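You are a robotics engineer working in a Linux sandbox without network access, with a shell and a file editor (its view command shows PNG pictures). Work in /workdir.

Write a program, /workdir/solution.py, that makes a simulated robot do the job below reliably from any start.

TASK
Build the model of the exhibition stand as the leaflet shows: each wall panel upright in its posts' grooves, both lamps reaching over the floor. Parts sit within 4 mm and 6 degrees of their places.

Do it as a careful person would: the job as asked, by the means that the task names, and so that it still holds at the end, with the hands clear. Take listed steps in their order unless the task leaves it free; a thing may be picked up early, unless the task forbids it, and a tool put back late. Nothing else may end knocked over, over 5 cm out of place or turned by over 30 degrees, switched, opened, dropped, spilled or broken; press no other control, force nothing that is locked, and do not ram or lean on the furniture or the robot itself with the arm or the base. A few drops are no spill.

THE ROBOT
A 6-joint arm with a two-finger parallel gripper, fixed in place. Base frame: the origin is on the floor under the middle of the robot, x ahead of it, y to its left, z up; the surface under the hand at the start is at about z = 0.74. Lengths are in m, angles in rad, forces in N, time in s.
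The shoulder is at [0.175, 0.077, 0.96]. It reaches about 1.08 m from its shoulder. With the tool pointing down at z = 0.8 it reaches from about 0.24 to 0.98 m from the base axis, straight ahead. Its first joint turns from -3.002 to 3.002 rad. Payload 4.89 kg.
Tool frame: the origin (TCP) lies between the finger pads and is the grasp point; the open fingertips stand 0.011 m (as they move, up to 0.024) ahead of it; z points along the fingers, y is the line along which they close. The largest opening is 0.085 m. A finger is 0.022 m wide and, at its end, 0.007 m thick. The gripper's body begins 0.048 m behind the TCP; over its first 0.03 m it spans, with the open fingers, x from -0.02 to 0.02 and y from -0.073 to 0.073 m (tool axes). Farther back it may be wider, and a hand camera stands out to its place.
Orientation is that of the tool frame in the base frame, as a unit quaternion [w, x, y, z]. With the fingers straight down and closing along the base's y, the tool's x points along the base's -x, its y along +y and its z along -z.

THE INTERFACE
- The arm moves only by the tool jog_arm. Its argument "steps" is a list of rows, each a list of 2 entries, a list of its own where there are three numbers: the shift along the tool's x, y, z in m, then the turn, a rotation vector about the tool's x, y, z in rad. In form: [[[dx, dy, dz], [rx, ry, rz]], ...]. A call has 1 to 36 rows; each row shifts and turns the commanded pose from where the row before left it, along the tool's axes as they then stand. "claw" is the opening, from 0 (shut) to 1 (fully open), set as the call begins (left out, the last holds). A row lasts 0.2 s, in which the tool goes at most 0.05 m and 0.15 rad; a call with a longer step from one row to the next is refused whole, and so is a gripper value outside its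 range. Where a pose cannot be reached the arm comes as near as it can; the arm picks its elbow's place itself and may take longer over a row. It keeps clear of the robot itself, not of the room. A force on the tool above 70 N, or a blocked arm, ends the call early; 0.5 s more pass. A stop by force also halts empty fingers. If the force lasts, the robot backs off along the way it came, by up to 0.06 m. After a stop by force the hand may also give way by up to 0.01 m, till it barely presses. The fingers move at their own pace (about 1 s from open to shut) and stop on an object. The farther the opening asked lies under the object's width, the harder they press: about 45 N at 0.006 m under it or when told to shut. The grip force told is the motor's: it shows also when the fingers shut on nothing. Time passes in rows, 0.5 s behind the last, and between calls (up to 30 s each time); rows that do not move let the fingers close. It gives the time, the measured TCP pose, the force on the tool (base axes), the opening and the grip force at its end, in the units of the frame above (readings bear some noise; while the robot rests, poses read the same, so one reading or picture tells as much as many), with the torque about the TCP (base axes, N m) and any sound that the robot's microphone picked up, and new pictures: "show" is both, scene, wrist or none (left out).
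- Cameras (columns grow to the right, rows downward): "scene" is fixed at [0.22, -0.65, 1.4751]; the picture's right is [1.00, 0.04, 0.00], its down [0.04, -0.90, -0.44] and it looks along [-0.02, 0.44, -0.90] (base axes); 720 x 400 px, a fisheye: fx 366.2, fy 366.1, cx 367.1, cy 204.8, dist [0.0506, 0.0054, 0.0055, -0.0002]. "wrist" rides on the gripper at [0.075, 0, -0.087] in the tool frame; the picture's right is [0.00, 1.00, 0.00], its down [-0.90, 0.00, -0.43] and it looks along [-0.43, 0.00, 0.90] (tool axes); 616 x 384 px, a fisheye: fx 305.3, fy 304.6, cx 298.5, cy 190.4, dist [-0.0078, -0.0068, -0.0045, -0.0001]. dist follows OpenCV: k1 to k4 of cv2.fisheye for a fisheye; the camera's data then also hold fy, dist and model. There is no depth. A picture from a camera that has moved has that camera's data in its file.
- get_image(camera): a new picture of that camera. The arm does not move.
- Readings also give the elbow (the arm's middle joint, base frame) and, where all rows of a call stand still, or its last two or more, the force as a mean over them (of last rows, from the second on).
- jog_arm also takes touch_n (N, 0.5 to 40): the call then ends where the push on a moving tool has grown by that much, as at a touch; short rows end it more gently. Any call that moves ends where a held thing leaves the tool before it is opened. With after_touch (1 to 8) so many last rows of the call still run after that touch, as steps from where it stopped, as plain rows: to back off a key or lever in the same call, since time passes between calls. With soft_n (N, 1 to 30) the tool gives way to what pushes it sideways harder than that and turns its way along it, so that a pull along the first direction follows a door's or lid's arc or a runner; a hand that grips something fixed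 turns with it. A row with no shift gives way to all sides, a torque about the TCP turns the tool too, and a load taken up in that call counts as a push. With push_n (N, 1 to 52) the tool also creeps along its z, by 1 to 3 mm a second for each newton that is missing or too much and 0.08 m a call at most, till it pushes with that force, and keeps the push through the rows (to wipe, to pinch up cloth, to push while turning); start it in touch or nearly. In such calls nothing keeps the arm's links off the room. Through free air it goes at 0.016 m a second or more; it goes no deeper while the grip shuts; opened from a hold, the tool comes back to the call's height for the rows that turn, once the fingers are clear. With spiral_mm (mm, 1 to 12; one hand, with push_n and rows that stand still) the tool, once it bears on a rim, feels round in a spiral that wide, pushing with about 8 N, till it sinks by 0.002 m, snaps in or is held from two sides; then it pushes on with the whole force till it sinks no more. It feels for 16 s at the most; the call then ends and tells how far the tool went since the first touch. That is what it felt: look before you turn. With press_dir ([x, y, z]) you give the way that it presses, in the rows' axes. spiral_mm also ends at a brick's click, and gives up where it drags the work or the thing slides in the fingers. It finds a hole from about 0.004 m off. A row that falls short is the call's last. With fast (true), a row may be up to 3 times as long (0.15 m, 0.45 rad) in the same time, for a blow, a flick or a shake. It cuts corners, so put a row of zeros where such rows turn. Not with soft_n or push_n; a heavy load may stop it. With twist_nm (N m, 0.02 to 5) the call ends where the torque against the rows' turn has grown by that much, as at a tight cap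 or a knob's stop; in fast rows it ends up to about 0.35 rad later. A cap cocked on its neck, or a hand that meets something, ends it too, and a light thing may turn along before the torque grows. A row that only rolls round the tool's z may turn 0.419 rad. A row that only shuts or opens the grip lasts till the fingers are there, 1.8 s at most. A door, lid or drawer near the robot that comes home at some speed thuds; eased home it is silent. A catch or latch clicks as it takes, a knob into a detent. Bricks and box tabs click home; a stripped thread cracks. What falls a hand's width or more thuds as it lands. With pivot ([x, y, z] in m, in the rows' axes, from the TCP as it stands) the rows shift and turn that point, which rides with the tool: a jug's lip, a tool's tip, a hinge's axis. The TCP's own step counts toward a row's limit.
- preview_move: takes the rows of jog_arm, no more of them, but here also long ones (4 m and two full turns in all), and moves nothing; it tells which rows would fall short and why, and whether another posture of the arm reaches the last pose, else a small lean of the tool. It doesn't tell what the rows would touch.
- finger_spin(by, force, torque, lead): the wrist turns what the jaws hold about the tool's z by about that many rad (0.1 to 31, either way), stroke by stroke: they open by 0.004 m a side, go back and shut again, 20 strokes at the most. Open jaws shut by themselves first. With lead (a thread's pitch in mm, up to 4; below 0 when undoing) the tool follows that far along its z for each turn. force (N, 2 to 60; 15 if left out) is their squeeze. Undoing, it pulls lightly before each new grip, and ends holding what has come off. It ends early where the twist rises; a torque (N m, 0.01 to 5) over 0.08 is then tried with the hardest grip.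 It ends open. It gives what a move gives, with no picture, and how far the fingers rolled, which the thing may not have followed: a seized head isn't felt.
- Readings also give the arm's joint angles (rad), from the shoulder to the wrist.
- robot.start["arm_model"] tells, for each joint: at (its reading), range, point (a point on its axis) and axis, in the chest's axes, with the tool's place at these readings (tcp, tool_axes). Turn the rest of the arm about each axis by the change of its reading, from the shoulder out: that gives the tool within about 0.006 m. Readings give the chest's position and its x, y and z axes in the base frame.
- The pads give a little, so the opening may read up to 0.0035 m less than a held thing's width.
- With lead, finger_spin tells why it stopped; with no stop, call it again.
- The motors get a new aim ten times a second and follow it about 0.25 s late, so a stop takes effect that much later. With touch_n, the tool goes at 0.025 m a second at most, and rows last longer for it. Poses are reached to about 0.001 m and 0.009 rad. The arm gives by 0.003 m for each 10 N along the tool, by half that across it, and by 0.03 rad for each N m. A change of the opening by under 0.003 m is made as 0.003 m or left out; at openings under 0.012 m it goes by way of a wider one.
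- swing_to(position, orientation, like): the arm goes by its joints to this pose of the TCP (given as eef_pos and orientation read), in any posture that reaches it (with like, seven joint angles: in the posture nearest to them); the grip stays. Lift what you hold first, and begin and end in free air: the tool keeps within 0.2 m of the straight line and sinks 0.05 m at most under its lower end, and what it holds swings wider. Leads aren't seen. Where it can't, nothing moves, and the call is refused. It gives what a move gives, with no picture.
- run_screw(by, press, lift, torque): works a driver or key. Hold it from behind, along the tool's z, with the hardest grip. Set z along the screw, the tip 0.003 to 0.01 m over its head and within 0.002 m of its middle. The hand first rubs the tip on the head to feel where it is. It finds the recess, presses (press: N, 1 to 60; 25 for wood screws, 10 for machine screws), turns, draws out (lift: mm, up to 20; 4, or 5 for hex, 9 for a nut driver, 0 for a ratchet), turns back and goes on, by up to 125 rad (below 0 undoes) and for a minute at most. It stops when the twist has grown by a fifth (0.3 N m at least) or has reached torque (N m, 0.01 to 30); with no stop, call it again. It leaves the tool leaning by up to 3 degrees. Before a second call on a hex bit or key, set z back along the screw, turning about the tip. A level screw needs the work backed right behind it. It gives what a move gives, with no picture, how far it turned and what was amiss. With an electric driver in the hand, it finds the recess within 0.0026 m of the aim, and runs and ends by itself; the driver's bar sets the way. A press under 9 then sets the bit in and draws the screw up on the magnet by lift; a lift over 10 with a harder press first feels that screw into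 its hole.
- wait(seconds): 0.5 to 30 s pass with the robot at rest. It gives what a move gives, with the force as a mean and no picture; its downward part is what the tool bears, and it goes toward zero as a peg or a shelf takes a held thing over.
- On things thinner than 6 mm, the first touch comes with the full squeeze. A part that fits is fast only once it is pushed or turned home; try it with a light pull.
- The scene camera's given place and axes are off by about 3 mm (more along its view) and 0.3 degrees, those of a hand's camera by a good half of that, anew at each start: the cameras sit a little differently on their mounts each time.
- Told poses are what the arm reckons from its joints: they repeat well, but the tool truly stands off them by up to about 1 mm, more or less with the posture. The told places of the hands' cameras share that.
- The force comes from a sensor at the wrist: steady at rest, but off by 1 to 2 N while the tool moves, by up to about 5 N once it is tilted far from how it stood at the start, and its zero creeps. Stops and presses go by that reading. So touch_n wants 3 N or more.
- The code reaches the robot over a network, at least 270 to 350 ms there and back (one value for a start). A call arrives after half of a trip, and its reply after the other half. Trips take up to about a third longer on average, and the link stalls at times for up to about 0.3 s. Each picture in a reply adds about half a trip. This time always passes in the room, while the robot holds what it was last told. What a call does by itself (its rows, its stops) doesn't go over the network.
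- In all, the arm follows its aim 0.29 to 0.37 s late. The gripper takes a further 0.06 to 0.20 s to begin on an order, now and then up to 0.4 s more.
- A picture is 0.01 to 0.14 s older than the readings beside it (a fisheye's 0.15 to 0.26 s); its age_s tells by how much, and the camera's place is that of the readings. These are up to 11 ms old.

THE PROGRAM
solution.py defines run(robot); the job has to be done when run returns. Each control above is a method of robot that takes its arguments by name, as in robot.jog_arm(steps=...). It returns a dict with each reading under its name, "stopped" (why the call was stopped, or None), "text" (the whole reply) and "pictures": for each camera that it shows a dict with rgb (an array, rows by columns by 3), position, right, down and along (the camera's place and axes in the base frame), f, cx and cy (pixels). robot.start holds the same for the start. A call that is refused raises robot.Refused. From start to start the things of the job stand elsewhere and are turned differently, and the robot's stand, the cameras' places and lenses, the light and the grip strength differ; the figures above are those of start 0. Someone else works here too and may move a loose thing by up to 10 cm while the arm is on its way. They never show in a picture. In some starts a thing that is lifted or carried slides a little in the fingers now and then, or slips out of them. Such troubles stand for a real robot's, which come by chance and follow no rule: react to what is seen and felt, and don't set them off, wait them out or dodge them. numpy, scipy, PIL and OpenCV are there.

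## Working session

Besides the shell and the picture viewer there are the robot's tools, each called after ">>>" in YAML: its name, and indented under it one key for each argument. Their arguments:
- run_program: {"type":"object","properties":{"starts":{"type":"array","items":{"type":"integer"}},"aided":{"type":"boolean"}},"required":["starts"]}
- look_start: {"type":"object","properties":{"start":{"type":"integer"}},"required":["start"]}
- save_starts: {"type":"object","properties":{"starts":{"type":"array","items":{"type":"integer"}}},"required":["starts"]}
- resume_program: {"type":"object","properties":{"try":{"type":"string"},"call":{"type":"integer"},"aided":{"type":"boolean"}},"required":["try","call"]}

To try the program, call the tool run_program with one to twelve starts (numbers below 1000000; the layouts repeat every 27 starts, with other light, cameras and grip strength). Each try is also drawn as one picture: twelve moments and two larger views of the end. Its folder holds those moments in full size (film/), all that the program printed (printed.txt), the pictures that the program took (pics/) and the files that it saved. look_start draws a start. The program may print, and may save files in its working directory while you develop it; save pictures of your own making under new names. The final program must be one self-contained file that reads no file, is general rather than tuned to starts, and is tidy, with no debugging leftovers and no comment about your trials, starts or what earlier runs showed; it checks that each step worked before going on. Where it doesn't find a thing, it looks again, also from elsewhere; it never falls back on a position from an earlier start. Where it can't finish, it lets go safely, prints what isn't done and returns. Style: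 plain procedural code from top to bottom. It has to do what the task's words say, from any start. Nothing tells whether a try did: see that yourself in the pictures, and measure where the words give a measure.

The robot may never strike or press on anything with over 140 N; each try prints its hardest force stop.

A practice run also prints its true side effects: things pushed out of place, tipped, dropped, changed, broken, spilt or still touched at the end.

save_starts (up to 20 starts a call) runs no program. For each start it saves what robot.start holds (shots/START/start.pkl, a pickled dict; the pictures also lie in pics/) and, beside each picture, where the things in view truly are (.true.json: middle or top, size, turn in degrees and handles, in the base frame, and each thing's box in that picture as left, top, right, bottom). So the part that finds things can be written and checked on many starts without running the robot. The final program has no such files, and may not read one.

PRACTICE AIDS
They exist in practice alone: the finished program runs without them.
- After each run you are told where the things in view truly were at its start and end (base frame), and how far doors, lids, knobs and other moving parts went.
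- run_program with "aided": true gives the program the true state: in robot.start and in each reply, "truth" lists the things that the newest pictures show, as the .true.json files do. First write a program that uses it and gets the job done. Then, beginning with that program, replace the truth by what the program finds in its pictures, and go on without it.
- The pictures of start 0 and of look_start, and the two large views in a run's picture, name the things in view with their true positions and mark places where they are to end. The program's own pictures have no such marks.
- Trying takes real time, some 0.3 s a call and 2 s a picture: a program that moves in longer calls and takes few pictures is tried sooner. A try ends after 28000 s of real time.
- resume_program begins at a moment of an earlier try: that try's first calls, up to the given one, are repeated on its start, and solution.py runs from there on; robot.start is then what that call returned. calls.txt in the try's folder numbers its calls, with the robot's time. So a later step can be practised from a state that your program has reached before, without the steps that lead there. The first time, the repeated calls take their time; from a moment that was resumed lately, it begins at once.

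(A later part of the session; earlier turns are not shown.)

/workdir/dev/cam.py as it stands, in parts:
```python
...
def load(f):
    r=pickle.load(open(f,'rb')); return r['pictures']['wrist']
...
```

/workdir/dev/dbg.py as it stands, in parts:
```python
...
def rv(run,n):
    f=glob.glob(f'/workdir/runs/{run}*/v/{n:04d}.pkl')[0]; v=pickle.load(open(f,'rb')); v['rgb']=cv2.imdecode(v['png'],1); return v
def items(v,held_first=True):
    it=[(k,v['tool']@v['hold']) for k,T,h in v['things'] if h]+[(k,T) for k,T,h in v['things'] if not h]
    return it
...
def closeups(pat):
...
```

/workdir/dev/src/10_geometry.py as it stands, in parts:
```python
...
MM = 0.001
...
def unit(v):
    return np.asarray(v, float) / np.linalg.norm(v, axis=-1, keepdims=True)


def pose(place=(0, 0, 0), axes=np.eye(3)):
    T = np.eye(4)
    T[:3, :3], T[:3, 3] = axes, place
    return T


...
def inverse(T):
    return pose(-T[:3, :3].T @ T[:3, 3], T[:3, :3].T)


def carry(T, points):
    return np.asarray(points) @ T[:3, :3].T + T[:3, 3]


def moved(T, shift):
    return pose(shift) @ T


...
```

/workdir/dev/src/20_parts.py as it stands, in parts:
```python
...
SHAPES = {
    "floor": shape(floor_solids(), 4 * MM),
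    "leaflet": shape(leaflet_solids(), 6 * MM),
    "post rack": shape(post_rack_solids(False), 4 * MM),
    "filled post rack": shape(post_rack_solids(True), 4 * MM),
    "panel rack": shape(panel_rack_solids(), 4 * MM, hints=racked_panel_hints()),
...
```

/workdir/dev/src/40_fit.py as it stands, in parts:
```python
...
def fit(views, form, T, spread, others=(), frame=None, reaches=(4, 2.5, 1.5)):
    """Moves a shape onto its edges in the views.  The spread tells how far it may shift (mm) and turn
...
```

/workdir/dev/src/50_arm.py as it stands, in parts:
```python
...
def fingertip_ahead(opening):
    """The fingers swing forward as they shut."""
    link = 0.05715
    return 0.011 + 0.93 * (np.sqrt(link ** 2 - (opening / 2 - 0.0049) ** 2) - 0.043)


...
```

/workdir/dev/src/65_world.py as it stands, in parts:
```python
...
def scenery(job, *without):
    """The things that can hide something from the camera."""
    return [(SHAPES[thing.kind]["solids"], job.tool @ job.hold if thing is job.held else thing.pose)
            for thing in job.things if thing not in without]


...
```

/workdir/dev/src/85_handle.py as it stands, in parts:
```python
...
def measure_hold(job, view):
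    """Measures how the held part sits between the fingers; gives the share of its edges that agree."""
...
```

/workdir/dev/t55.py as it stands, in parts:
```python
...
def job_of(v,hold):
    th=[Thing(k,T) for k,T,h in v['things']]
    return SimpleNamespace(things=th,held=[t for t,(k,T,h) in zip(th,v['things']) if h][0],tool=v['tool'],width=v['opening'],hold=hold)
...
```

```bash
cd /workdir/dev; cat x_log.py; cat dbg.py | head -120
```

```text
# ======== dev logging
import pickle, time, os
np.set_printoptions(suppress=True, linewidth=220, precision=2)
DEV = SimpleNamespace(job=None, n=0, calls=0, t0=time.time(), fits=[], quiet=0, resume=None, stop=None)
def show(T): return f"{(T[:3,3]*1000).round(1)} yaw {yaw_of(T)/DEG:.1f} tilt {(T[:2,2]/DEG).round(1)}"
def tw(T): return f"{(T[:3,3]*1000).round(2)} {(turn_vector(T)/DEG).round(2)}"
def P(*a): print(f"[{DEV.calls}]", *a, file=open('log.txt', 'a'))
class Counting:
    def __init__(s, r): s._r = r
    def __getattr__(s, k):
        v = getattr(s._r, k)
        if k in ('jog_arm', 'preview_move', 'wait', 'get_image'):
            def f(**kw):
                DEV.calls += 1
                r = v(**kw)
                if k == 'jog_arm':
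                    print(DEV.calls, len(kw['steps']), {a: b for a, b in kw.items() if a != 'steps'}, r['eef_pos'], r['contact_force'], r['ft_torque'], r['grip_width'], (r['stopped'] or '')[:60], file=open('jogs.txt', 'a'))
                if k == 'jog_arm' and r['stopped'] and 'as much as was asked' not in r['stopped']: P('   STOPPED', r['stopped'], r['contact_force'], r['grip_width'])
                if k == 'jog_arm':
                    for l in r['text'].split('\n'):
                        if 'sound' in l or 'heard' in l or 'thud' in l: P('   SOUND', l)
                return r
            return f
        return v
def wrap(name, after=None, before=None):
    f = globals()[name]
    def g(*a, **k):
        b = before(*a, **k) if before else None
        try: r = f(*a, **k)
        except Trouble as e:
            if name in ('do_next', 'survey', 'way_to', 'withdraw'): P('  TROUBLE in', name, e)
            raise
        if after: after(r, b, *a, **k)
        return r
    globals()[name] = g
def dump_view(v, job):
    d = {k: x for k, x in v.items() if k not in ('slopes', 'tones', 'rgb', 'truth')}
    d['png'] = cv2.imencode('.png', v['rgb'])[1]
    d['things'] = [(t.kind, t.pose.copy(), t is job.held) for t in job.things]; d['hold'] = getattr(job, 'hold', None); d['calls'] = DEV.calls
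    d['truth'] = job.reply.get('truth'); d['reply'] = {k: x for k, x in job.reply.items() if k not in ('pictures', 'truth')}; d['cam'] = camera_pose(job.reply['pictures']['wrist'])
    os.makedirs('v', exist_ok=True); pickle.dump(d, open(f'v/{DEV.calls:04d}.pkl', 'wb'))
wrap('snap', lambda r, b, job, *a, **k: dump_view(r, job))
wrap('best_in', lambda r, b, job, views, kind, *a, **k: P('  best', kind, round(r[0], 2), show(r[1]) if r[1] is not None else ''))
wrap('calibrate', lambda r, b, *a: P('  calibrate', len(a[0]), show(r[0]), tw(r[1])))
def checkpoint(job):
    if job.held: return
    d = {k: v for k, v in vars(job).items() if k not in ('robot', 'reply', 'grasp')}
    d['things'] = [(t.kind, t.pose, t.seat, t.doubtful) for t in job.things]; d['floor'] = job.things.index(job.floor)
    os.makedirs('c', exist_ok=True); pickle.dump(d, open(f'c/{DEV.calls:04d}.pkl', 'wb'))
def restore(robot, f):
    d = pickle.load(open(f, 'rb')); job = SimpleNamespace(**d); job.robot = robot
    job.things = [Thing(*t) for t in d['things']]; job.floor = job.things[d['floor']]; job.reply = robot.start
    DEV.calls = int(f[-8:-4]); return job
def _next(job):
    checkpoint(job); P('=====', [k for k, _ in open_tasks(job)][:1], 'held', job.held and job.held.kind, 'doubt', [t.kind for t in job.things if t.doubtful], round(time.time() - DEV.t0), 's')
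    if DEV.stop and DEV.stop(job): raise SystemExit
wrap('do_next', None, _next)
wrap('take', lambda r, b, job, plan: P('  took', round(job.width * 1e3, 1), tw(job.grasp.tool @ job.hold)), lambda job, r: P('  plan', r.part.kind, round(float(r.cost), 1), tw(r.grasp.tool), round(r.grasp.opening, 3)))
wrap('way_to'); wrap('survey'); wrap('withdraw')
wrap('set_down', None, lambda job, goal: P('  SET_DOWN', job.held.kind, show(goal)))
wrap('draw_floor', lambda r, b, job, shift: P('  drawn', tw(job.floor.pose @ inverse(b)), show(job.floor.pose)), lambda job, shift: (P('  DRAW', shift * 1e3, show(job.floor.pose)), job.floor.pose)[1])
wrap('confirm', lambda r, b, job, thing, views, *a: P('  confirm', thing.kind, len(views), round(r[0], 2), tw(inverse(thing.pose) @ r[1])))
wrap('measure_hold', lambda r, b, job, view: P('  hold', np.round(r, 2), tw(job.hold @ inverse(b))), lambda job, view: job.hold)
wrap('measure_floor', lambda r, b, job, view, place: P('  floor', r, round(DEV.agree, 2), tw(inverse(b) @ job.floor.pose @ place)), lambda job, view, place: job.floor.pose @ place)
wrap('measure_seat', lambda r, b, job, view, kind, place: place[2, 3] > 0.027 and P('  seat', tw(inverse(job.floor.pose @ place) @ r)))
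wrap('steer', lambda r, b, job, wanted: P('  steer', DEV.calls - b, tw(inverse(wanted) @ job.tool @ job.hold)), lambda *a: DEV.calls)
wrap('poke', lambda r, b, job, goal, depth: P('  POKE', job.held.kind, r, tw(inverse(goal) @ job.tool @ job.hold), job.reply['contact_force']))
def _fit(r, b, *a, **k): DEV.agree = r[1]
wrap('fit', _fit)
_run = run
def run(robot):
    robot = Counting(robot)
    if DEV.resume:
        job = restore(robot, DEV.resume); globals()['begin'] = lambda r: job; globals()['survey'] = lambda j: None
    try: _run(robot)
    except SystemExit: pass
    P('END', round(time.time() - DEV.t0))
import numpy as np, cv2, pickle, glob, sys
np.set_printoptions(suppress=True,linewidth=180,precision=4)
for f in sorted(glob.glob('/workdir/dev/src/*.py')): exec(compile(open(f).read(),f,'exec'))
def save(im,f='/workdir/dev/m.png'): cv2.imwrite(f,np.ascontiguousarray(im[:,:,::-1]))
def tile(ims,n):
    h=max(i.shape[0] for i in ims);w=max(i.shape[1] for i in ims)
    ims=[np.pad(i,((0,h-i.shape[0]),(0,w-i.shape[1]),(0,0))) for i in ims]
    while len(ims)%n: ims.append(np.zeros_like(ims[0]))
    return np.vstack([np.hstack(ims[i:i+n]) for i in range(0,len(ims),n)])
def surveys():
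    for f in sorted(glob.glob('/workdir/runs/01[12]_*/survey.pkl')):
        V,th,arm,m=pickle.load(open(f,'rb'))
        yield int(f.split('start')[1].split('/')[0]),V,{k:list(v.values()) for k,v in th.items()},arm,m
def TP(t): return flat_pose(t['centre'][0],t['centre'][1],t['foot_top_z'][0],t['yaw']*DEG)
def ortho(v,F,z,w=1.3,h=0.9,res=0.002,img=None):
    xs=np.arange(-w/2,w/2,res); ys=np.arange(h/2,-h/2,-res)
    P=np.stack([*np.meshgrid(xs,ys),np.zeros((len(ys),len(xs)))],-1); P=carry(F,P); P[...,2]=z
    return sample(v['rgb'] if img is None else img,project(v,P))
def over(v,items,size=440,zoom=None,at=None,others=(),gam=0.7):
    """items: list of (shape,T); crop round the first"""
    ps=[project(v,carry(T,visible_edges(v,f,T,others)[:,0])) for f,T in items]
    p=ps[0]
    if len(p)==0 and at is None: return np.zeros((size,size,3),np.uint8)
    if at is not None: mid=project(v,carry(items[0][1],np.array(at)*MM)); z=zoom
    else: mid=(p.min(0)+p.max(0))/2; z=zoom or size/((p.max(0)-p.min(0)).max()+12)
    M=np.array([[z,0,size/2-z*mid[0]],[0,z,size/2-z*mid[1]]])
    im=cv2.warpAffine(v['rgb'],M,(size,size),flags=cv2.INTER_CUBIC)
    im=(255*(im/255)**gam).astype(np.uint8)
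    for k,p in enumerate(ps):
        for q in p@M[:,:2].T+M[:,2]: cv2.circle(im,(int(round(q[0])),int(round(q[1]))),1 if z>2.5 else 0,[(255,0,0),(0,255,0),(0,0,255)][k%3],-1)
    return im
def oldview(f,opening=0.085):
    r=pickle.load(open(f'/workdir/runs/{f}.pkl','rb')); c=r['pictures']['wrist']
    st=pickle.load(open('/workdir/shots/0/start.pkl','rb')); T0=pose(st['eef_pos'],Rotation.from_matrix(np.transpose(st['arm_model']['tool_axes'])).as_matrix())
    told=inverse(T0)@camera_pose(st['pictures']['wrist']); x=np.load('/workdir/dev/cal0.npy')
    C=camera_pose(c)
    return dict(rgb=c['rgb'],tool=C@inverse(told),eye=C@pose(x[4:7])@turn(x[7:10]),opening=opening,focal=np.array([c['f'],c['fy']]),centre=np.array([c['cx'],c['cy']]),lens=np.r_[c['dist'][::-1],1.0])
def show(T): return f"{(T[:3,3]*1000).round(2)} yaw {yaw_of(T)/DEG:.2f} tilt {(T[:2,2]/DEG).round(2)}"
KIND={'model floor':'floor','grooved post':'post','white wall panel':'white panel','orange wall panel':'orange panel','teal wall panel':'teal panel','purple wall panel':'purple panel','model counter':'counter','model plinth':'plinth','model tower':'tower','model table':'table','fascia beam':'beam','model lamp':'lamp'}
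def truths(th):
    out=[]
    for k,ts in th.items():
        for t in ts:
            T=TP(t)
            if k=='model lamp': T=T@pose((0,.0148,0))
            if 'panel' in k: T=T@pose((0,0,.06))@turn(X*0.035*0)@pose((0,0,-.06))
            out.append((KIND[k],T))
    return out
def rv(run,n):
    f=glob.glob(f'/workdir/runs/{run}*/v/{n:04d}.pkl')[0]; v=pickle.load(open(f,'rb')); v['rgb']=cv2.imdecode(v['png'],1); return v
def items(v,held_first=True):
    it=[(k,v['tool']@v['hold']) for k,T,h in v['things'] if h]+[(k,T) for k,T,h in v['things'] if not h]
    return it
def overall(v,z=2,it=None,crop=None,gam=0.8,step=1):
    it=items(v) if it is None else it
    im=cv2.resize(v['rgb'],None,fx=z,fy=z,interpolation=cv2.INTER_CUBIC); im=(255*(im/255)**gam).astype(np.uint8)
    for i,(k,T) in enumerate(it):
        e=visible_edges(v,SHAPES[k],T,[(SHAPES[a]['solids'],U) for a,U in it if U is not T])
        for q in ((project(v,carry(T,e[::step,0]))+0.5)*z-0.5): cv2.circle(im,(int(round(q[0])),int(round(q[1]))),1 if z>2 else 0,(255,0,0) if i==0 else (0,0,255),-1)
    if crop: im=im[crop[1]*z:crop[3]*z,crop[0]*z:crop[2]*z]
    return im
def tw(T): return f"{(T[:3,3]*1000).round(2)} {(turn_vector(T)/DEG).round(2)}"
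def scat(x,y,size=260,lim=None,grid=1.0):
    x,y=np.asarray(x),np.asarray(y); lim=lim or max(np.abs(x).max(),np.abs(y).max(),0.5)*1.05
    im=np.full((size,size,3),255,np.uint8); f=lambda a,b:(int((a/lim+1)*size/2),int((1-b/lim)*size/2))
    for g in np.arange(-int(lim/grid),int(lim/grid)+1)*grid:
        c=(120,120,120) if abs(g)<1e-9 else (220,220,220); cv2.line(im,f(g,-lim),f(g,lim),c); cv2.line(im,f(-lim,g),f(lim,g),c)
    for i,(a,b) in enumerate(zip(x,y)): cv2.circle(im,f(a,b),2,(int(255*i/len(x)),0,255-int(255*i/len(x))),-1)
    cv2.rectangle(im,(0,0),(size-1,size-1),(0,0,0)); return im
def closeups(pat):
    for f in sorted(glob.glob(f'/workdir/runs/{pat}/v/*.pkl')):
        v=pickle.load(open(f,'rb'))
        if any(h for k,T,h in v['things']) or v['opening']>0.083: continue
        best=None
        for k,T,h in v['things']:
            if k in PARTS:
                p=carry(inverse(T),carry(v['tool'],Z*0.06)); F=SHAPES[k]
                d=np.linalg.norm(p-np.clip(p,F['low'],F['high']))
                if best is None or d<best[0]: best=(d,k,T)
        if best and best[0]<0.012:
            v['rgb']=cv2.imdecode(v['png'],1); v['name']=f.split('/')[-3]+':'+f[-8:-4]
            yield v,best[1],best[2],[(SHAPES[k]['solids'],T) for k,T,h in v['things'] if T is not best[2]]
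def face_tones(v,form,T,others):
    faces,colours=form['faces'][:1500],form['colours'][:1500]
    points,normals=carry(T,faces[:,0]),faces[:,1]@T[:3,:3].T
    kinds=np.char.add(colours.astype(str),np.where(normals[:,2]>0.4,' top',' side'))
    sight,pixels=points-v['eye'][:3,3],project(v,points)
    shown=in_picture(v,pixels)&((unit(sight)*normals).sum(1)<-0.25)
    shown&=first_hits(v,unit(sight),[(form['solids'],T),*others])>np.linalg.norm(sight,axis=1)
    t=tones(sample(v['rgb'],pixels)*v['gain'])
    return {k:(int((shown&(kinds==k)).sum()),np.median(t[shown&(kinds==k)],0)-tones(np.multiply(PALETTE[k.split()[0]],1 if k.endswith('top') else SHADE))) for k in sorted(set(kinds[shown]))}
def load_job(run,n=None):
    f=sorted(glob.glob(f'/workdir/runs/{run}*/c/*.pkl'))[0] if n is None else glob.glob(f'/workdir/runs/{run}*/c/{n:04d}.pkl')[0]
    d=pickle.load(open(f,'rb')); job=SimpleNamespace(**d); job.things=[Thing(*t) for t in d['things']]; job.floor=job.things[d['floor']]; return job
def survey_job(run):
    """the job as after the calibration, with the bench views"""
    import os
    cache=f'/workdir/dev/cache/{run}.pkl'
    if not os.path.exists(cache):
        fs=sorted(glob.glob(f'/workdir/runs/{run}*/v/*.pkl')); V=[]
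        cs=sorted(glob.glob(f'/workdir/runs/{run}*/c/*.pkl'))
        for f in fs:
            v=pickle.load(open(f,'rb'))
            if not v['things']: continue
            if len(v['things'])>1: things=v['things']; break
            V.append(v)
        for v in V: v['rgb']=cv2.imdecode(v['png'],1)
        floor,_=calibrate(V,V[-1]['things'][0][1])
        if cs: job=load_job(run); things=[(t.kind,t.pose) for t in job.things]; arm=job.arm
        else: things=[t[:2] for t in things]; arm=load_job('022_start218').arm
        for v in V: v.pop('slopes',0); v.pop('rgb')
        os.makedirs('/workdir/dev/cache',exist_ok=True); pickle.dump((V[:8],floor,things,arm),open(cache,'wb'))
    V,floor,things,arm=pickle.load(open(cache,'rb'))
    for v in V: v['rgb']=cv2.imdecode(v['png'],1)
    job=SimpleNamespace(arm=arm,level=floor[2,3],held=None,floor=Thing('floor',floor),true=[Thing(*t) for t in things],chance=np.random.default_rng(0))
    job.things=[job.floor]; set_floor(job,floor); job.gain=np.median([bench_gain(v['rgb']) for v in V],axis=0)
    for v in V: v['gain']=job.gain
    return job,V
RUNS=[r.split('/')[-1] for r in sorted(glob.glob('/workdir/runs/019_*')+glob.glob('/workdir/runs/020_*')+glob.glob('/workdir/runs/022_*'))]
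```

```bash
cd /workdir/dev; grep -n "" ../runs/025_start283/log.txt | sed -n 72,112p | cut -c1-220; echo; cat ../runs/025_start276/log.txt | sed -n 18,75p | cut -c1-200; sed -n 30,80p ../runs/025_start276/jogs.txt | cut -c1-200
```

```text
72:[96]   steer 2 [-0.17 -0.29 -0.13] [ 0.3  -0.55 -0.15]
73:[97]   POKE plinth True [-0.12  0.16  0.17] [ 0.3  -0.55 -0.15] [0.5, 0.2, 0.8]
74:[99]   floor True 0.97 [-0.14  0.2   0.28] [-0.02  0.01 -0.02]
75:[99]   confirm plinth 1 0.74 [-0.51 -0.09  0.04] [ 0.25  0.42 -0.02]
76:[99] ===== ['post'] held None doubt [] 436 s
77:[100]   plan post 3.9 [ -0.   -13.07  97.55] [-90.73  90.73  52.38] 0.033
78:[101]   confirm post 1 0.63 [-0.11 -3.12  0.39] [ 0.24  0.28 -3.18]
79:[105]   took 16.1 [-0.   -0.79  0.12] [-0.18  0.   -0.  ]
80:[108]   hold 0.57 [ 0.89 -0.06  0.34] [-0.25 -2.26  0.41]
81:[108]   floor True 0.9 [ 0.55  0.94 -0.41] [ 0.03 -0.03 -0.11]
82:[110]   steer 1 [ 0.61  0.07 -0.49] [0.15 0.17 0.09]
83:[111]   POKE post False [ 0.11 -0.02 20.15] [0.29 0.13 0.11] [0.0, 1.6, 0.5]
84:[114]   hold 0.59 [-1.26 -0.07 -0.62] [ 0.03 -0.04 -0.05]
85:[114]   floor True 0.91 [-0.03  0.06 -0.42] [-0.01 -0.01 -0.  ]
86:[116]   steer 1 [0.04 0.44 0.36] [0.29 0.09 0.09]
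87:[117]   POKE post False [ 0.04 -0.25 21.74] [0.2  0.12 0.1 ] [0.4, 1.9, -1.3]
88:[120]   hold 0.58 [0.09 0.09 0.14] [ 0.02 -0.06 -0.02]
89:[120]   floor True 0.9 [-0.11  0.18  0.11] [ 0.    0.01 -0.08]
90:[123]   steer 2 [-0.01 -0.02  0.81] [-0.12  0.29  0.22]
91:[127]   POKE post False [-0.01 -1.3  12.51] [-0.1   0.35  0.12] [-2.2, 0.8, 1.8]
92:[132]   hold 0.6 [-8.82  0.24 -4.6 ] [-0.3  -0.34  0.48]
93:[132]   floor False 0.04 [-0.   -0.    0.35] [ 0.01 -0.01 -0.  ]
94:[133]    STOPPED stopped in row 14: the held thing left the tool; the commanded pose is now the measured one [-0.2, 0.5, 0.4] 0.0
95:[133]    SOUND heard: thud
96:[139]   best floor 0 
97:[147]   best floor 0 
98:[147]   TROUBLE in do_next the floor is not to be seen
99:[147] ===== ['post'] held post doubt ['floor'] 616 s
100:[149]   TROUBLE in do_next the arm did not arrive: it fell short
101:[149] ===== ['post'] held None doubt ['floor', 'post'] 619 s
102:[152]   confirm floor 3 0.1 [-0.05  0.96 -0.05] [ 1.33 -0.48 -0.33]
103:[152]   best floor 0.1 [539.2 704.8 742.4] yaw 101.8 tilt [-0. -0.]
104:[160]   best floor 0.13 [592.2 669.3 745.1] yaw 11.1 tilt [-0.1 -0. ]
105:[160]   TROUBLE in do_next the floor is not to be seen
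106:[160] ===== ['post'] held None doubt ['floor', 'post'] 663 s
107:[163]   confirm floor 3 0.07 [-1.97 -0.76  0.5 ] [ 2.07 -0.92  0.06]
108:[163]   best floor 0.11 [539.  704.6 742.6] yaw 101.8 tilt [-0. -0.]
109:[171]   best floor 0.14 [593.  670.1 745.4] yaw 12.3 tilt [-0.2  0.1]
110:[171]   TROUBLE in do_next the floor is not to be seen
111:[171] ===== ['post'] held None doubt ['floor', 'post'] 711 s
112:[174]   confirm floor 3 0.08 [-0.33  0.08 -0.38] [ 1.15 -1.31 -0.21]

[18]   best counter 0.62 [667.3 336.3 740.6] yaw -104.7 tilt [0. 0.]
[18]   best tower 0.49 [934.6 422.5 740.2] yaw -51.8 tilt [-0.   0.1]
[18]   best table 0.53 [513.  427.3 740.7] yaw -5.1 tilt [-0.  -0.1]
[18]   best plinth 0.33 [407.8 540.8 741.1] yaw -57.4 tilt [0. 0.]
[18]   best lamp 0.52 [736.4 166.9 740.3] yaw 163.5 tilt [-0.  0.]
[18]   best lamp 0.46 [918.8 317.5 740. ] yaw -25.8 tilt [-0. -0.]
[18] ===== ['plinth'] held None doubt [] 208 s
[19]   plan plinth 0.2 [-0.    0.   43.87] [  0. 180.   0.] 0.04
[21]   confirm plinth 1 0.66 [-0.01 -0.2  -0.68] [ 0.35 -0.19  1.37]
[25]   took 22.0 [0.22 0.   0.52] [ 0.   -0.05  0.  ]
[25]   SET_DOWN plinth [219.2 649.8 740.5] yaw 63.3 tilt [0. 0.]
[28]   hold 0.61 [-0.53  0.49  0.06] [-0.07  0.15  0.03]
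[33]   steer 4 [0.51 0.06 0.56] [0.22 0.13 0.04]
[34]   POKE plinth True [ 0.2   0.24 -0.04] [0.22 0.13 0.04] [0.1, 1.1, 0.7]
[36]   confirm plinth 1 0.62 [ 0.98 -0.38 -1.32] [-0.14 -0.11 -2.58]
[36] ===== ['plinth'] held None doubt [] 303 s
[37]   plan tower 5.3 [-0.   -1.76 67.04] [-110.4   110.4    29.58] 0.043
[39]   confirm tower 1 0.88 [-0.8   0.43 -0.65] [-0.27 -0.27  1.34]
[44]   TROUBLE in do_next the fingers did not get the tower
[44] ===== ['plinth'] held None doubt ['tower'] 365 s
[47]   confirm tower 3 0.82 [-0.03 -0.78  0.99] [ 0.24 -0.06  0.41]
[47] ===== ['plinth'] held None doubt [] 376 s
[48]   plan tower 6.1 [-0.   -2.77 66.16] [-96.18  96.18  46.91] 0.043
[49]   confirm tower 1 0.91 [-0.73  0.37 -0.23] [0.39 0.25 0.5 ]
[54]   TROUBLE in do_next the fingers did not get the tower
[54] ===== ['plinth'] held None doubt ['tower'] 439 s
[57]   confirm tower 3 0.75 [-0.01  0.29 -0.05] [ 0.36 -0.24  0.59]
[57] ===== ['plinth'] held None doubt [] 448 s
[58]   plan tower 6.7 [-0.   -1.76 67.04] [-110.4  -110.4   -29.58] 0.043
[60]   confirm tower 1 0.91 [ 0.33 -0.68  1.56] [0.02 0.05 0.4 ]
[65]   TROUBLE in do_next the fingers did not get the tower
[65] ===== ['plinth'] held None doubt ['tower'] 521 s
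[68]   confirm tower 3 0.82 [-0.48  0.09 -1.96] [-0.53  0.02 -0.21]
[68] ===== ['plinth'] held None doubt [] 533 s
[69]   plan tower 7.3 [-0.   -1.76 67.04] [-110.4   110.4    29.58] 0.043
[70]   confirm tower 1 0.92 [-0.58  0.13 -0.18] [-0.36 -0.03  0.2 ]
[75]   TROUBLE in do_next the fingers did not get the tower
[75] ===== ['plinth'] held None doubt ['tower'] 603 s
[78]   confirm tower 3 0.83 [-0.23 -0.5   0.15] [0.26 0.03 0.64]
[78] ===== ['plinth'] held None doubt [] 614 s
[79]   plan tower 8.1 [-0.   -0.91 67.39] [-119.27  119.27   15.7 ] 0.043
[80]   confirm tower 1 0.88 [-0.42  0.05 -0.5 ] [-0.34  0.53  0.05]
[84]   took 28.3 [-0.   -0.32  0.7 ] [-0.18  0.   -0.  ]
[84]   SET_DOWN tower [819.2  73.8 740.5] yaw -100.1 tilt [0. 0.]
[87]   hold 0.85 [ 3.44 -0.03 -1.68] [ 0.07 -0.59 -0.08]
[90]   steer 2 [-0.16 -0.18 -0.37] [ 0.05  0.06 -0.04]
[91]   POKE tower True [ 0.28 -0.21 -0.57] [ 0.05 -0.05 -0.05] [-1.0, 0.0, 3.5]
[93]   confirm tower 1 0.92 [-0.07 -0.22 -0.4 ] [ 0.19 -0.09  0.61]
[93] ===== ['plinth'] held None doubt [] 714 s
[94]   plan table 0.1 [-0.    0.   58.95] [  0. 180.   0.] 0.052
[95]   confirm table 1 0.76 [ 0.33  0.53 -0.66] [0.24 0.23 2.42]
[99]   took 33.6 [-0.02  0.   -0.42] [ 0.   -0.28  0.  ]
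[99]   SET_DOWN table [ 99.2 781.8 740.5] yaw 76.2 tilt [0. 0.]
[102]   hold 0.61 [-0.02  0.18  0.22] [ 0.05 -0.45  0.  ]
[105]   steer 2 [-0.21 -0.19  0.16] [ 0.4  -0.35  0.14]
[106]   POKE table True [ 0.27 -0.16 -0.74] [ 0.33 -0.44  0.14] [-0.8, -0.9, 3.8]
[108]   confirm table 1 0.76 [-0.72 -0.31 -0.36] [-0.    0.04 -0.65]
[108] ===== ['plinth'] held None doubt [] 790 s
31 1 {} [0.2185, 0.6496, 0.7872] [-0.4, 0.4, -0.2] [-0.05, -0.06, -0.02] 0.022 
32 1 {} [0.2197, 0.6491, 0.7874] [-0.2, 0.5, 0.1] [-0.07, -0.01, 0.0] 0.022 
33 1 {} [0.2197, 0.6494, 0.7875] [-0.2, 0.6, -0.2] [-0.08, 0.0, -0.01] 0.022 
34 7 {'touch_n': 5} [0.2194, 0.6492, 0.7839] [0.1, 1.1, 0.7] [-0.15, 0.02, 0.01] 0.022 stopped in row 7: the force on the tool changed by as much a
35 1 {'claw': 0.46705882352941175} [0.2195, 0.6492, 0.7839] [0.0, 1.0, 0.4] [-0.14, 0.01, 0.01] 0.0399 
36 10 {'show': 'wrist'} [0.2196, 0.6494, 0.8331] [0.3, 0.2, 0.0] [-0.03, 0.04, -0.01] 0.0399 
38 36 {'claw': 0.5} [0.9195, 0.3982, 0.8512] [-0.9, 1.0, 1.1] [-0.19, -0.03, -0.06] 0.0427 
39 4 {'show': 'wrist', 'claw': 0.5} [0.9195, 0.3982, 0.851] [-0.8, 1.0, 1.0] [-0.19, -0.03, -0.06] 0.0427 
40 1 {} [0.9212, 0.4021, 0.8456] [-0.8, 1.0, 0.5] [-0.15, -0.06, -0.05] 0.0427 
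41 12 {'touch_n': 5} [0.9327, 0.4223, 0.8065] [-0.8, 1.7, 1.2] [-0.27, -0.04, -0.07] 0.0427 
42 1 {'claw': 0} [0.9327, 0.4222, 0.8067] [-0.7, 1.6, 1.0] [-0.25, -0.02, -0.06] 0.0353 
43 1 {'claw': 0.5} [0.9327, 0.4222, 0.8068] [-0.7, 1.7, 0.9] [-0.25, -0.03, -0.06] 0.0427 
44 5 {} [0.9206, 0.4004, 0.8499] [-0.7, 1.6, 0.1] [-0.18, -0.07, -0.07] 0.043 
45 17 {'show': 'wrist', 'claw': 1} [0.8435, 0.378, 0.9979] [-0.6, 0.6, 0.4] [-0.09, -0.04, -0.03] 0.0851 
46 12 {'show': 'wrist', 'claw': 1} [0.7664, 0.3409, 0.9313] [-0.7, -0.4, -0.1] [0.07, -0.1, 0.02] 0.0851 
47 17 {'show': 'wrist', 'claw': 1} [0.8426, 0.2603, 0.9316] [-0.8, 1.3, 0.8] [-0.2, -0.04, -0.05] 0.0851 
49 19 {'show': 'wrist', 'claw': 0.5} [0.9117, 0.386, 0.837] [-1.9, 1.0, 0.7] [-0.11, -0.1, -0.16] 0.0423 
50 1 {} [0.9132, 0.3898, 0.8343] [-1.1, 0.9, 0.3] [-0.08, -0.03, -0.08] 0.0423 
51 12 {'touch_n': 5} [0.9313, 0.4212, 0.8058] [-1.5, 0.5, 1.0] [-0.11, -0.04, -0.1] 0.0423 
52 1 {'claw': 0} [0.9314, 0.421, 0.8059] [-1.6, 0.6, 1.3] [-0.14, -0.05, -0.12] 0.0353 
53 1 {'claw': 0.5} [0.9313, 0.421, 0.8059] [-1.7, 0.9, 1.2] [-0.16, -0.05, -0.14] 0.043 
54 6 {} [0.9117, 0.3867, 0.8359] [-1.1, 0.9, 0.4] [-0.08, -0.03, -0.07] 0.043 
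55 19 {'show': 'wrist', 'claw': 1} [0.8432, 0.3784, 0.9988] [0.1, 0.9, -0.5] [-0.11, 0.02, -0.02] 0.0851 
56 12 {'show': 'wrist', 'claw': 1} [0.7659, 0.3414, 0.9319] [-1.5, 0.3, -0.6] [0.02, -0.23, -0.07] 0.0851 
57 17 {'show': 'wrist', 'claw': 1} [0.8421, 0.2617, 0.9321] [-1.0, 1.3, 0.8] [-0.19, -0.06, -0.06] 0.0851 
59 36 {'claw': 0.5} [0.919, 0.4007, 0.85] [-0.4, 0.3, 0.3] [-0.04, -0.01, 0.01] 0.0423 
60 3 {'show': 'wrist', 'claw': 0.5} [0.919, 0.4007, 0.8499] [-0.6, 0.6, 0.3] [-0.07, -0.03, -0.02] 0.0423 
61 1 {} [0.9198, 0.4024, 0.8471] [-0.9, 1.0, 0.9] [-0.14, -0.05, -0.05] 0.0423 
62 12 {'touch_n': 5} [0.9315, 0.4221, 0.8079] [-1.3, 0.7, 0.4] [-0.08, -0.12, -0.06] 0.0423 
63 1 {'claw': 0} [0.9316, 0.4219, 0.8082] [-1.4, 0.6, 0.9] [-0.1, -0.12, -0.08] 0.0357 
64 1 {'claw': 0.5} [0.9316, 0.4219, 0.8082] [-1.1, 0.7, 0.8] [-0.12, -0.09, -0.05] 0.0423 
65 6 {} [0.919, 0.4, 0.851] [-0.9, 0.9, 0.1] [-0.11, -0.08, -0.06] 0.0423 
66 31 {'show': 'wrist', 'claw': 1} [0.8432, 0.3789, 0.9991] [-0.1, 0.5, -0.1] [-0.06, -0.02, -0.01] 0.0851 
67 12 {'show': 'wrist', 'claw': 1} [0.7656, 0.3415, 0.9332] [-1.1, -0.1, -0.6] [0.06, -0.17, -0.03] 0.0851 
68 17 {'show': 'wrist', 'claw': 1} [0.8418, 0.261, 0.9332] [-0.7, 0.8, 0.6] [-0.11, -0.02, -0.03] 0.0851 
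70 20 {'show': 'wrist', 'claw': 0.5} [0.92, 0.4013, 0.8498] [-0.7, 0.6, 0.7] [-0.09, -0.04, -0.03] 0.043 
71 1 {} [0.9214, 0.4042, 0.8458] [-0.6, 0.9, 0.4] [-0.15, -0.05, -0.04] 0.043 
72 12 {'touch_n': 5} [0.9322, 0.4242, 0.8059] [-0.7, 0.5, 0.7] [-0.08, -0.05, -0.02] 0.043 
73 1 {'claw': 0} [0.9323, 0.424, 0.806] [-0.9, 0.6, 1.1] [-0.12, -0.04, -0.02] 0.0353 
74 1 {'claw': 0.5} [0.9323, 0.424, 0.806] [-0.9, 0.4, 0.8] [-0.07, -0.06, -0.02] 0.0427 
75 6 {} [0.9198, 0.4021, 0.8491] [-1.0, 0.6, 0.9] [-0.11, -0.06, -0.05] 0.0427 
76 17 {'show': 'wrist', 'claw': 1} [0.8433, 0.3801, 0.9973] [-0.2, 0.5, -0.6] [-0.05, -0.03, -0.01] 0.0851 
77 12 {'show': 'wrist', 'claw': 1} [0.7663, 0.3425, 0.9315] [-0.9, -0.2, -0.5] [0.06, -0.14, -0.01] 0.0851 
78 17 {'show': 'wrist', 'claw': 1} [0.8417, 0.2627, 0.932] [-0.9, 0.8, 0.8] [-0.14, -0.06, -0.06] 0.0851 
80 20 {'show': 'wrist', 'claw': 0.5} [0.9191, 0.42, 0.8551] [-0.4, -0.1, -0.6] [0.03, -0.07, -0.02] 0.0427 
81 1 {} [0.9214, 0.4203, 0.8502] [-0.3, 0.0, -0.9] [0.01, -0.07, -0.02] 0.0427 
82 12 {'touch_n': 5} [0.9317, 0.4246, 0.8056] [-0.7, 0.2, -0.4] [-0.01, -0.11, -0.01] 0.0427 
83 1 {'claw': 0} [0.9317, 0.4247, 0.806] [-0.2, 0.1, 0.5] [0.01, -0.08, 0.0] 0.0283 
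84 2 {} [0.9318, 0.4246, 0.8155] [0.1, 0.6, -1.6] [-0.06, -0.03, -0.04] 0.0283 
85 22 {} [0.818, 0.0745, 0.8675] [-0.6, -0.3, -1.2] [0.06, -0.12, 0.0] 0.0283 
86 11 {'touch_n': 5} [0.8177, 0.0748, 0.8274] [-0.5, -0.1, -1.2] [0.02, -0.11, -0.01] 0.0283 
```

```bash
cd /workdir/dev; cat > t60.py <<'E'
from dbg import *
v=rv('025_start283',101)
print([ (t) for t in (v['truth'] if isinstance(v['truth'],list) else v['truth'].items())][:3])
v=rv('025_start283',108)
print([ (t) for t in (v['truth'] if isinstance(v['truth'],list) else v['truth'].items())][:8])
E
python3 t60.py | cut -c1-2500; cat t57.py; cat t58.py; ls /workdir/runs | tail -32; cat src/50_arm.py | sed -n 95,144p
```

```text
[{'name': 'model floor', 'centre': [0.524, 0.663, 0.754], 'size': [0.32, 0.23, 0.028], 'yaw': 122.0, 'tilt': 0, 'foot_top_z': [0.74, 0.768]}, {'name': 'grooved post', 'centre': [0.668, 0.484, 0.821], 'size': [0.016, 0.016, 0.154], 'yaw': -45.0, 'tilt': 0, 'foot_top_z': [0.744, 0.898]}, {'name': 'grooved post', 'centre': [0.704, 0.449, 0.821], 'size': [0.016, 0.016, 0.154], 'yaw': -45.0, 'tilt': 0, 'foot_top_z': [0.744, 0.898]}]
[{'name': 'model floor', 'centre': [0.524, 0.663, 0.754], 'size': [0.32, 0.23, 0.028], 'yaw': 122.0, 'tilt': 0, 'foot_top_z': [0.74, 0.768]}, {'name': 'grooved post', 'centre': [0.523, 0.846, 0.865], 'size': [0.016, 0.016, 0.154], 'yaw': -57.0, 'tilt': 0, 'foot_top_z': [0.788, 0.942]}, {'name': 'grooved post', 'centre': [0.704, 0.449, 0.821], 'size': [0.016, 0.016, 0.154], 'yaw': -45.0, 'tilt': 0, 'foot_top_z': [0.744, 0.898]}, {'name': 'grooved post', 'centre': [0.704, 0.52, 0.821], 'size': [0.016, 0.016, 0.154], 'yaw': -45.0, 'tilt': 0, 'foot_top_z': [0.744, 0.898]}, {'name': 'grooved post', 'centre': [0.739, 0.484, 0.821], 'size': [0.016, 0.016, 0.154], 'yaw': -45.0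, 'tilt': 0, 'foot_top_z': [0.744, 0.898]}, {'name': 'grooved post', 'centre': [0.739, 0.555, 0.821], 'size': [0.016, 0.016, 0.154], 'yaw': -45.0, 'tilt': 0, 'foot_top_z': [0.744, 0.898]}, {'name': 'grooved post', 'centre': [0.774, 0.52, 0.821], 'size': [0.016, 0.016, 0.154], 'yaw': -45.0, 'tilt': 0, 'foot_top_z': [0.744, 0.898]}, {'name': 'white wall panel', 'centre': [0.206, 0.8, 0.804], 'size': [0.083, 0.003, 0.12], 'yaw': -45.0, 'tilt': 2, 'foot_top_z': [0.744, 0.864]}]
from t55 import *
data=pickle.load(open('cache/held.pkl','rb'))
def slides(view, form, T, pinch, others):
    points, leverage, _, _ = edge_offsets(view, visible_edges(view, form, T, others), T, 1)
    telling = 1 - (unit(leverage) @ pinch[:3, 1]) ** 2
    chosen = np.argsort(-telling * np.random.default_rng(0).uniform(0.5, 1, len(points)))[:60]
    points, normals = carry(inverse(pinch), points[chosen]), unit(leverage[chosen])
    across = unit(project(view, carry(pinch, points) + 1e-5 * normals) - project(view, carry(pinch, points)))
    down = unit(-pinch[2, :3] * (1, 0, 1))
    drops,sides,angles=np.arange(-32, 40, 0.8),np.arange(-4.8,4.9,0.8),np.arange(-12, 12.1, 0.4)
    shifts=(drops[:,None,None]*down+sides[:,None]*np.cross(Y,down)).reshape(-1,3)*MM
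    M=[]
    for angle in angles*DEG:
        pixels = project(view, carry(pinch, carry(turn(Y * angle), points) + shifts[:, None]))
        slope = sum(sample(image, pixels) * across[:, k, None] for k, image in enumerate(slopes(view)))
        M.append(np.minimum(np.linalg.norm(slope, axis=2) / 10, 1) @ unit(telling[chosen] + 0.1) ** 2)
    return np.array(M).reshape(len(angles),len(drops),len(sides)),angles,drops,sides,down
out=[]
for v in data[int(sys.argv[1])::2]:
    v['rgb']=cv2.imdecode(v['png'],1); k=v['kind']; form=SHAPES[k]
    j=job_of(v,v['hold']); pinch=j.tool @ pose(Z * (fingertip_ahead(j.width) - 0.008)); others=scenery(j,j.held)
    cases=[(0,0),(3,0),(7,0),(0,4),(5,-3)]+([(12,0)] if k in('lamp','beam') else [(16,0),(28,0)])
    for up,ang in cases:
        T=twisted(pinch,np.r_[0,0,0,Y*ang*DEG])@moved(v['tool']@v['hold'],Z*up*MM)
        T=fit([v], form, T, (0.3, 0.6, 0.3, 0.2, 0.1, 0.2), others, pinch)[0]
        M,A,D,S,down=slides(v,form,T,pinch,others)
        pen=0.012*abs(A)[:,None,None]+0.03*abs(S)[None,None,:]+0.002*abs(D)[None,:,None]
        G=M-pen; C=[]
        for i in np.argsort(-G.max((0,2))):
            if len(C)<8 and all(abs(D[i]-c['d'])>2.3 for c in C) :
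                a,s=np.unravel_index(G[:,i].argmax(),G[:,i].shape)
                U=twisted(pinch,np.r_[(D[i]*down+S[s]*np.cross(Y,down))*MM,Y*A[a]*DEG])@T
                U,ag,n=fit([v], form, U, (1, 0.3, 1, 0.1, 0.7, 0.1), others, pinch, (2.5, 1.5, 1.5))
                pts,lev,off,st=edge_offsets(v,visible_edges(v,form,U,others),U,1.5)
                tel=1-(unit(lev)@pinch[:3,1])**2; soft=np.exp(-(off/0.6)**2)*np.clip(st/6,0,1)
                E=inverse(v['tool']@v['ref'])@U; mv=inverse(pinch)@U@inverse(T)@pinch
                C.append(dict(d=D[i],s=S[s],a=A[a],m=M[a,i,s],ag=ag,tel=(soft*tel).sum()/(tel.sum()+1),lng=(soft*(1-tel)).sum()/((1-tel).sum()+1),fd=mv[:3,3]@down/MM,fs=mv[:3,3]@np.cross(Y,down)/MM,fa=turn_vector(mv)[1]/DEG,err=(np.linalg.norm(E[:2,3])/MM,E[2,3]/MM,np.linalg.norm(turn_vector(E))/DEG)))
        out.append((v['name'],k.split()[-1],up,ang,C))
    v.pop('slopes',0); v.pop('rgb')
pickle.dump(out,open(f'cache/slides{sys.argv[1]}.pkl','wb'))
import pickle,numpy as np,collections,itertools
out=pickle.load(open('cache/slides0.pkl','rb'))+pickle.load(open('cache/slides1.pkl','rb'))
ok=lambda c:c['err'][0]<0.9 and abs(c['err'][1])<2 and c['err'][2]<1.0
def ev(f,show=False):
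    R=collections.defaultdict(list)
    for n,k,up,ang,C in out: R[k,up,ang].append(f(C))
    if show:
        for k in sorted({k for k,_,_ in R}): print(k,{key[1:]:f'{sum(r)}/{len(r)}' for key,r in R.items() if key[0]==k})
    return sum(sum(r) for key,r in R.items() if key[1:]==(0,0)),sum(sum(r) for key,r in R.items() if key[1:]!=(0,0))
res=[]
for n,wm,wa,ps,pa,pd,p0 in itertools.product((4,8),(.5,1),(0.5,1,1.5),(.04,.08),(.008,.015),(0.0015,),(.04,.08,.12)):
    sc=lambda c:wm*c['m']+wa*c['ag']-ps*abs(c['s'])-pa*abs(c['a'])-pd*abs(c['d'])-min(p0,.02*abs(c['d']))
    res.append((tuple(map(int,ev(lambda C:ok(max(C[:n],key=sc))))),(n,wm,wa,ps,pa,pd,p0)))
res.sort(key=lambda r:-(8*r[0][0]+r[0][1]))
for r in res[:8]: print(r)
print([r for r in res if r[1][0]==4][:3])
n,wm,wa,ps,pa,pd,p0=res[0][1]; ev(lambda C:ok(max(C[:n],key=sc)),True)
020_start200
020_start201
020_start202
020_start203
020_start204
020_start205
020_start207
020_start208
020_start209
021_start205
022_start206
022_start210
022_start211
022_start212
022_start218
022_start219
022_start220
022_start221
022_start222
022_start223
022_start224
022_start225
023_start245
023_start259
023_start260
024_start245
025_start275
025_start276
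025_start283
025_start294
025_start295
025_start296

def body_boxes(opening):
    """The gripper's body, the camera, the housing opposite to it and the knuckles, in the tool frame."""
    return [bounds((-0.040, -0.045, -0.300), (0.040, 0.045, -0.075)),
            bounds((0.035, -0.023, -0.130), (0.100, 0.023, -0.078)),
            bounds((-0.058, -0.022, -0.120), (-0.035, 0.022, -0.081)),
            bounds((-0.020, -0.066 - opening / 10, -0.100), (0.020, 0.066 + opening / 10, -0.048))]


def hand_boxes(opening):
    return body_boxes(opening) + [bounds(low, high) for low, high in finger_limits(opening)]


LINK_BOXES = [(0, bounds((-0.055, 0.075, -0.06), (0.055, 0.20, 0.485))),
              (1, bounds((-0.045, -0.04, -0.06), (0.045, 0.055, 0.392))),
              (2, bounds((-0.04, -0.06, -0.04), (0.04, 0.175, 0.04))),
              (2, bounds((-0.06, 0.094, -0.04), (0.14, 0.174, 0.04)))]


def gaps(frames, halves, obstacles):
    """For each of many boxes, a lower bound of its distance from the obstacles, up to 0.05 m."""
    nearest = np.full(len(frames), 0.05)
    others = np.array([T for T, _ in obstacles])
    other_halves = np.array([half for _, half in obstacles])
    local = np.einsum("mji,nmj->nmi", others[:, :3, :3], frames[:, None, :3, 3] - others[None, :, :3, 3])
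    rough = np.linalg.norm(np.maximum(np.abs(local) - other_halves, 0), axis=2)
    n, m = np.nonzero(rough - np.linalg.norm(halves, axis=1)[:, None] < 0.05)
    A, B = frames[n, :3, :3].transpose(0, 2, 1), others[m, :3, :3].transpose(0, 2, 1)
    crossed = np.cross(A[:, :, None], B[:, None, :]).reshape(-1, 9, 3)
    lengths = np.linalg.norm(crossed, axis=2, keepdims=True)
    axes = np.concatenate([A, B, np.where(lengths > 1e-3, crossed / (lengths + 1e-12), A[:, :1])], axis=1)
    spread = (np.abs(axes @ A.transpose(0, 2, 1)) @ halves[n, :, None]
              + np.abs(axes @ B.transpose(0, 2, 1)) @ other_halves[m, :, None])
    offset = np.abs(axes @ (frames[n, :3, 3] - others[m, :3, 3])[:, :, None])
    np.minimum.at(nearest, n, (offset - spread).max(axis=(1, 2)))
    return nearest


def clearance(arm, joints, tool_boxes, obstacles):
    """The room left between the obstacles and the arm with its tool's boxes, at each set of joint angles."""
    frames = arm_frames(arm, joints)
    boxes = LINK_BOXES + [(3, b) for b in tool_boxes]
    placed = np.concatenate([frames[link] @ T for link, (T, _) in boxes])
    halves = np.repeat([half for _, (_, half) in boxes], frames.shape[1], axis=0)
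    return gaps(placed, halves, obstacles).reshape(len(boxes), -1).min(0)


def upright_tool(place, heading, tilt=0.0):
    """Fingers down, with the camera looking along the heading; a tilt turns the fingers that way too."""
    return flat_pose(*place, heading) @ turn(Y * (np.pi - tilt))
```

```bash
cd /workdir/dev; cat > t61.py <<'E'
from dbg import *
rows=[]
for v,k,T,others in closeups('02[0-5]_*'):
    if k!='post' or not v['truth'] or T[2,3]>0.7455 or v['opening']<0.022: continue
    ts=[t for t in v['truth'] if t['name']=='grooved post']
    if not ts: continue
    c=carry(T,Z*.077); t=min(ts,key=lambda t:np.linalg.norm(t['centre']-c))
    if np.linalg.norm(t['centre']-c)>0.006 or t['foot_top_z'][0]>0.7445: continue
    rows.append((v,T,others,t))
    v.pop('rgb')
pickle.dump(rows,open('cache/postapp.pkl','wb')); print(len(rows))
E
OMP_NUM_THREADS=1 python3 t61.py
cat > t62.py <<'E'
from dbg import *
rows=pickle.load(open('cache/postapp.pkl','rb'))
out=[]
for v,T,others,t in rows:
    v['rgb']=cv2.imdecode(v['png'],1)
    U,a,_=fit([v],SHAPES['post'],T,(3,3,1,.7,.7,6),others,None,(10,6,3,1.5))
    tilt=np.degrees(np.arccos(-v['tool'][2,2]))
    g=v['tool']@pose(Z*0.05); h=g[2,3]-T[2,3]
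    d=unit(np.cross(g[:3,1],Z)); d*=np.sign(d@-g[:3,0]); 
    f=lambda A:((carry(A,Z*h)-np.r_[t['centre'][:2],0.744+h])/MM)
    out.append((tilt,f(T)@d,f(U)@d,f(T)@g[:3,1],f(U)@g[:3,1],f(T)[2],f(U)[2],np.degrees(T[:3,2]@d),np.degrees(U[:3,2]@d),a))
out=np.array(out)
for lo,hi in ((0,3),(3,12),(12,27),(27,40),(40,70)):
    o=out[(out[:,0]>=lo)&(out[:,0]<hi)]
    print(lo,hi,len(o)); 
    if len(o): print(' mean',o.mean(0).round(2),'\n std ',o.std(0).round(2),'\n max ',abs(o).max(0).round(2))
E
OMP_NUM_THREADS=1 python3 t62.py
```

```text
88
0 3 67
 mean [ 0.19  0.14  0.24 -0.16  0.21 -0.61 -0.5   0.01  0.17  0.72] 
 std  [0.1  0.44 0.46 0.44 0.41 0.66 0.73 0.05 0.24 0.05] 
 max  [0.49 1.31 1.44 1.52 0.97 3.83 3.29 0.14 0.56 0.82]
3 12 18
 mean [ 7.12  0.06  0.26 -0.17  0.19 -1.18 -0.91  0.07  0.24  0.8 ] 
 std  [2.46 0.25 0.52 0.42 0.47 0.75 0.76 0.06 0.19 0.04] 
 max  [10.18  0.54  1.95  0.93  1.23  2.37  2.24  0.16  0.51  0.86]
12 27 0
27 40 1
 mean [30.29  0.15  0.82 -0.03  0.39  0.   -0.   -0.04 -0.13  0.71] 
 std  [0. 0. 0. 0. 0. 0. 0. 0. 0. 0.] 
 max  [30.29  0.15  0.82  0.03  0.39  0.    0.    0.04  0.13  0.71]
40 70 2
 mean [60.    0.25 -3.09  0.54  0.47 -0.65 -0.    0.07 -0.15  0.67] 
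 std  [0.03 0.03 0.16 0.51 0.8  0.19 0.45 0.01 0.04 0.04] 
 max  [60.03  0.28  3.26  1.05  1.27  0.84  0.45  0.08  0.19  0.71]
```

```bash
cd /workdir/dev; cat ed.py; cat t55.py | head -40; cat > t63.py <<'E'
from dbg import *
import dbg
def mh(j,view,pen,spr,shift=1):
    form, pinch = SHAPES[j.held.kind], j.tool @ pose(Z * (fingertip_ahead(j.width) - 0.008))
    others = scenery(j, j.held)
    T = fit([view], form, j.tool @ j.hold, (0.3, 0.6, 0.3, 0.2, 0.1, 0.2), others, pinch)[0]
    return T
from t55 import job_of
for run,ns,fix in (('025_start283',(108,114,120),3.1),):
    v0=rv(run,ns[0]); hold=v0['hold']
    d=unit(-v0['tool'][:3,0]*(1,1,0))
    hold=inverse(v0['tool'])@moved(v0['tool']@hold,d*fix*MM)
    for n in ns:
        v=rv(run,n); v['kind']='post'
        t=[t for t in v['truth'] if t['name']=='grooved post' and t['centre'][2]>0.83][0]
        for h,name in ((v0['hold'],'old'),(hold,'fixed')):
            j=job_of(v,h); T0=j.tool@j.hold
            T1=mh(j,v,0,0); a=measure_hold(j,v); T=j.tool@j.hold
            print(n,name,round(a,2),[((carry(U,Z*.077)-t['centre'])@np.array([d,np.cross(Z,d),Z]).T/MM).round(1).tolist()+[round(np.degrees(U[:3,2]@d),1)] for U in (T0,T1,T)],t['tilt'])
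E
OMP_NUM_THREADS=1 python3 t63.py
```

```text
import re
def sub(f,a,b):
    f='/workdir/dev/'+f; s=open(f).read(); assert s.count(a)==1,(f,a,s.count(a)); open(f,'w').write(s.replace(a,b))
def cut(f,name,new):
    f='/workdir/dev/'+f; s=open(f).read(); m=re.search(r'^def '+name+r'\(.*?(?=^\n\n(def |# ---|@|class |[A-Z_]+ =)|\Z)',s,re.S|re.M); assert m,name
    open(f,'w').write(s[:m.start()]+new.lstrip('\n')+s[m.end():] if new else s[:m.start()]+s[m.end()+2:])
from dbg import *
import dbg,time,collections
old={}
for f in sorted(glob.glob('/workdir/dev/src_bak_024/*.py')): exec(compile(open(f).read(),f,'exec'),old)
def held_views(pats):
    for pat in pats:
      prev=None
      for f in sorted(glob.glob(f'/workdir/runs/{pat}/v/*.pkl')):
        v=pickle.load(open(f,'rb')); h=[k for k,T,h in v['things'] if h]
        if h and not prev:
            v['rgb']=cv2.imdecode(v['png'],1); v['name']=f.split('/')[-3]+':'+f[-8:-4]; yield v,h[0]
        prev=h
def job_of(v,hold):
    th=[Thing(k,T) for k,T,h in v['things']]
    return SimpleNamespace(things=th,held=[t for t,(k,T,h) in zip(th,v['things']) if h][0],tool=v['tool'],width=v['opening'],hold=hold)
if __name__=='__main__':
  res=collections.defaultdict(list); t=time.time()
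  for v,k in held_views(sys.argv[1:]):
    j=job_of(v,v['hold']); a0=old['measure_hold'](j,v); ref=j.hold; o=[]
    for up in (0,6,15,28):
        j=job_of(v,inverse(v['tool'])@moved(v['tool']@v['hold'],Z*up*MM)); a=measure_hold(j,v)
        d=apart(j.hold,ref); o.append(d[0]<.0012 and d[1]<.015)
        if not o[-1] and up==0: print(v['name'],k,round(a0,2),round(a,2),tw(inverse(ref)@j.hold))
    res[k.split()[-1]].append(o)
  for k,o in res.items(): print(k,len(o),np.sum(o,0))
  print(time.time()-t)
108 old 0.57 [[-4.0, -0.3, -0.5, np.float64(-0.0)], [-3.9, -0.2, -0.5, np.float64(-0.0)], [-3.4, -0.2, -0.9, np.float64(-2.3)]] 0
108 fixed 0.62 [[-0.9, -0.3, -0.5, np.float64(-0.0)], [-0.9, -0.2, -0.5, np.float64(-0.0)], [-0.7, -0.2, -0.1, np.float64(-0.6)]] 0
114 old 0.55 [[-3.7, -0.6, -0.4, np.float64(2.0)], [-3.4, -0.6, -0.1, np.float64(1.9)], [-2.7, -0.6, -0.1, np.float64(1.6)]] 2
114 fixed 0.53 [[-0.6, -0.6, -0.5, np.float64(2.0)], [-0.5, -0.6, -0.5, np.float64(2.0)], [-0.2, -0.6, 0.1, np.float64(1.5)]] 2
120 old 0.6 [[-4.1, -0.2, -0.3, np.float64(2.0)], [-3.9, -0.0, -0.2, np.float64(2.0)], [-3.0, -0.0, 1.4, np.float64(1.0)]] 2
120 fixed 0.61 [[-1.0, -0.2, -0.4, np.float64(2.0)], [-1.0, -0.1, -0.4, np.float64(2.0)], [-0.7, -0.0, 0.1, np.float64(1.4)]] 2
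```

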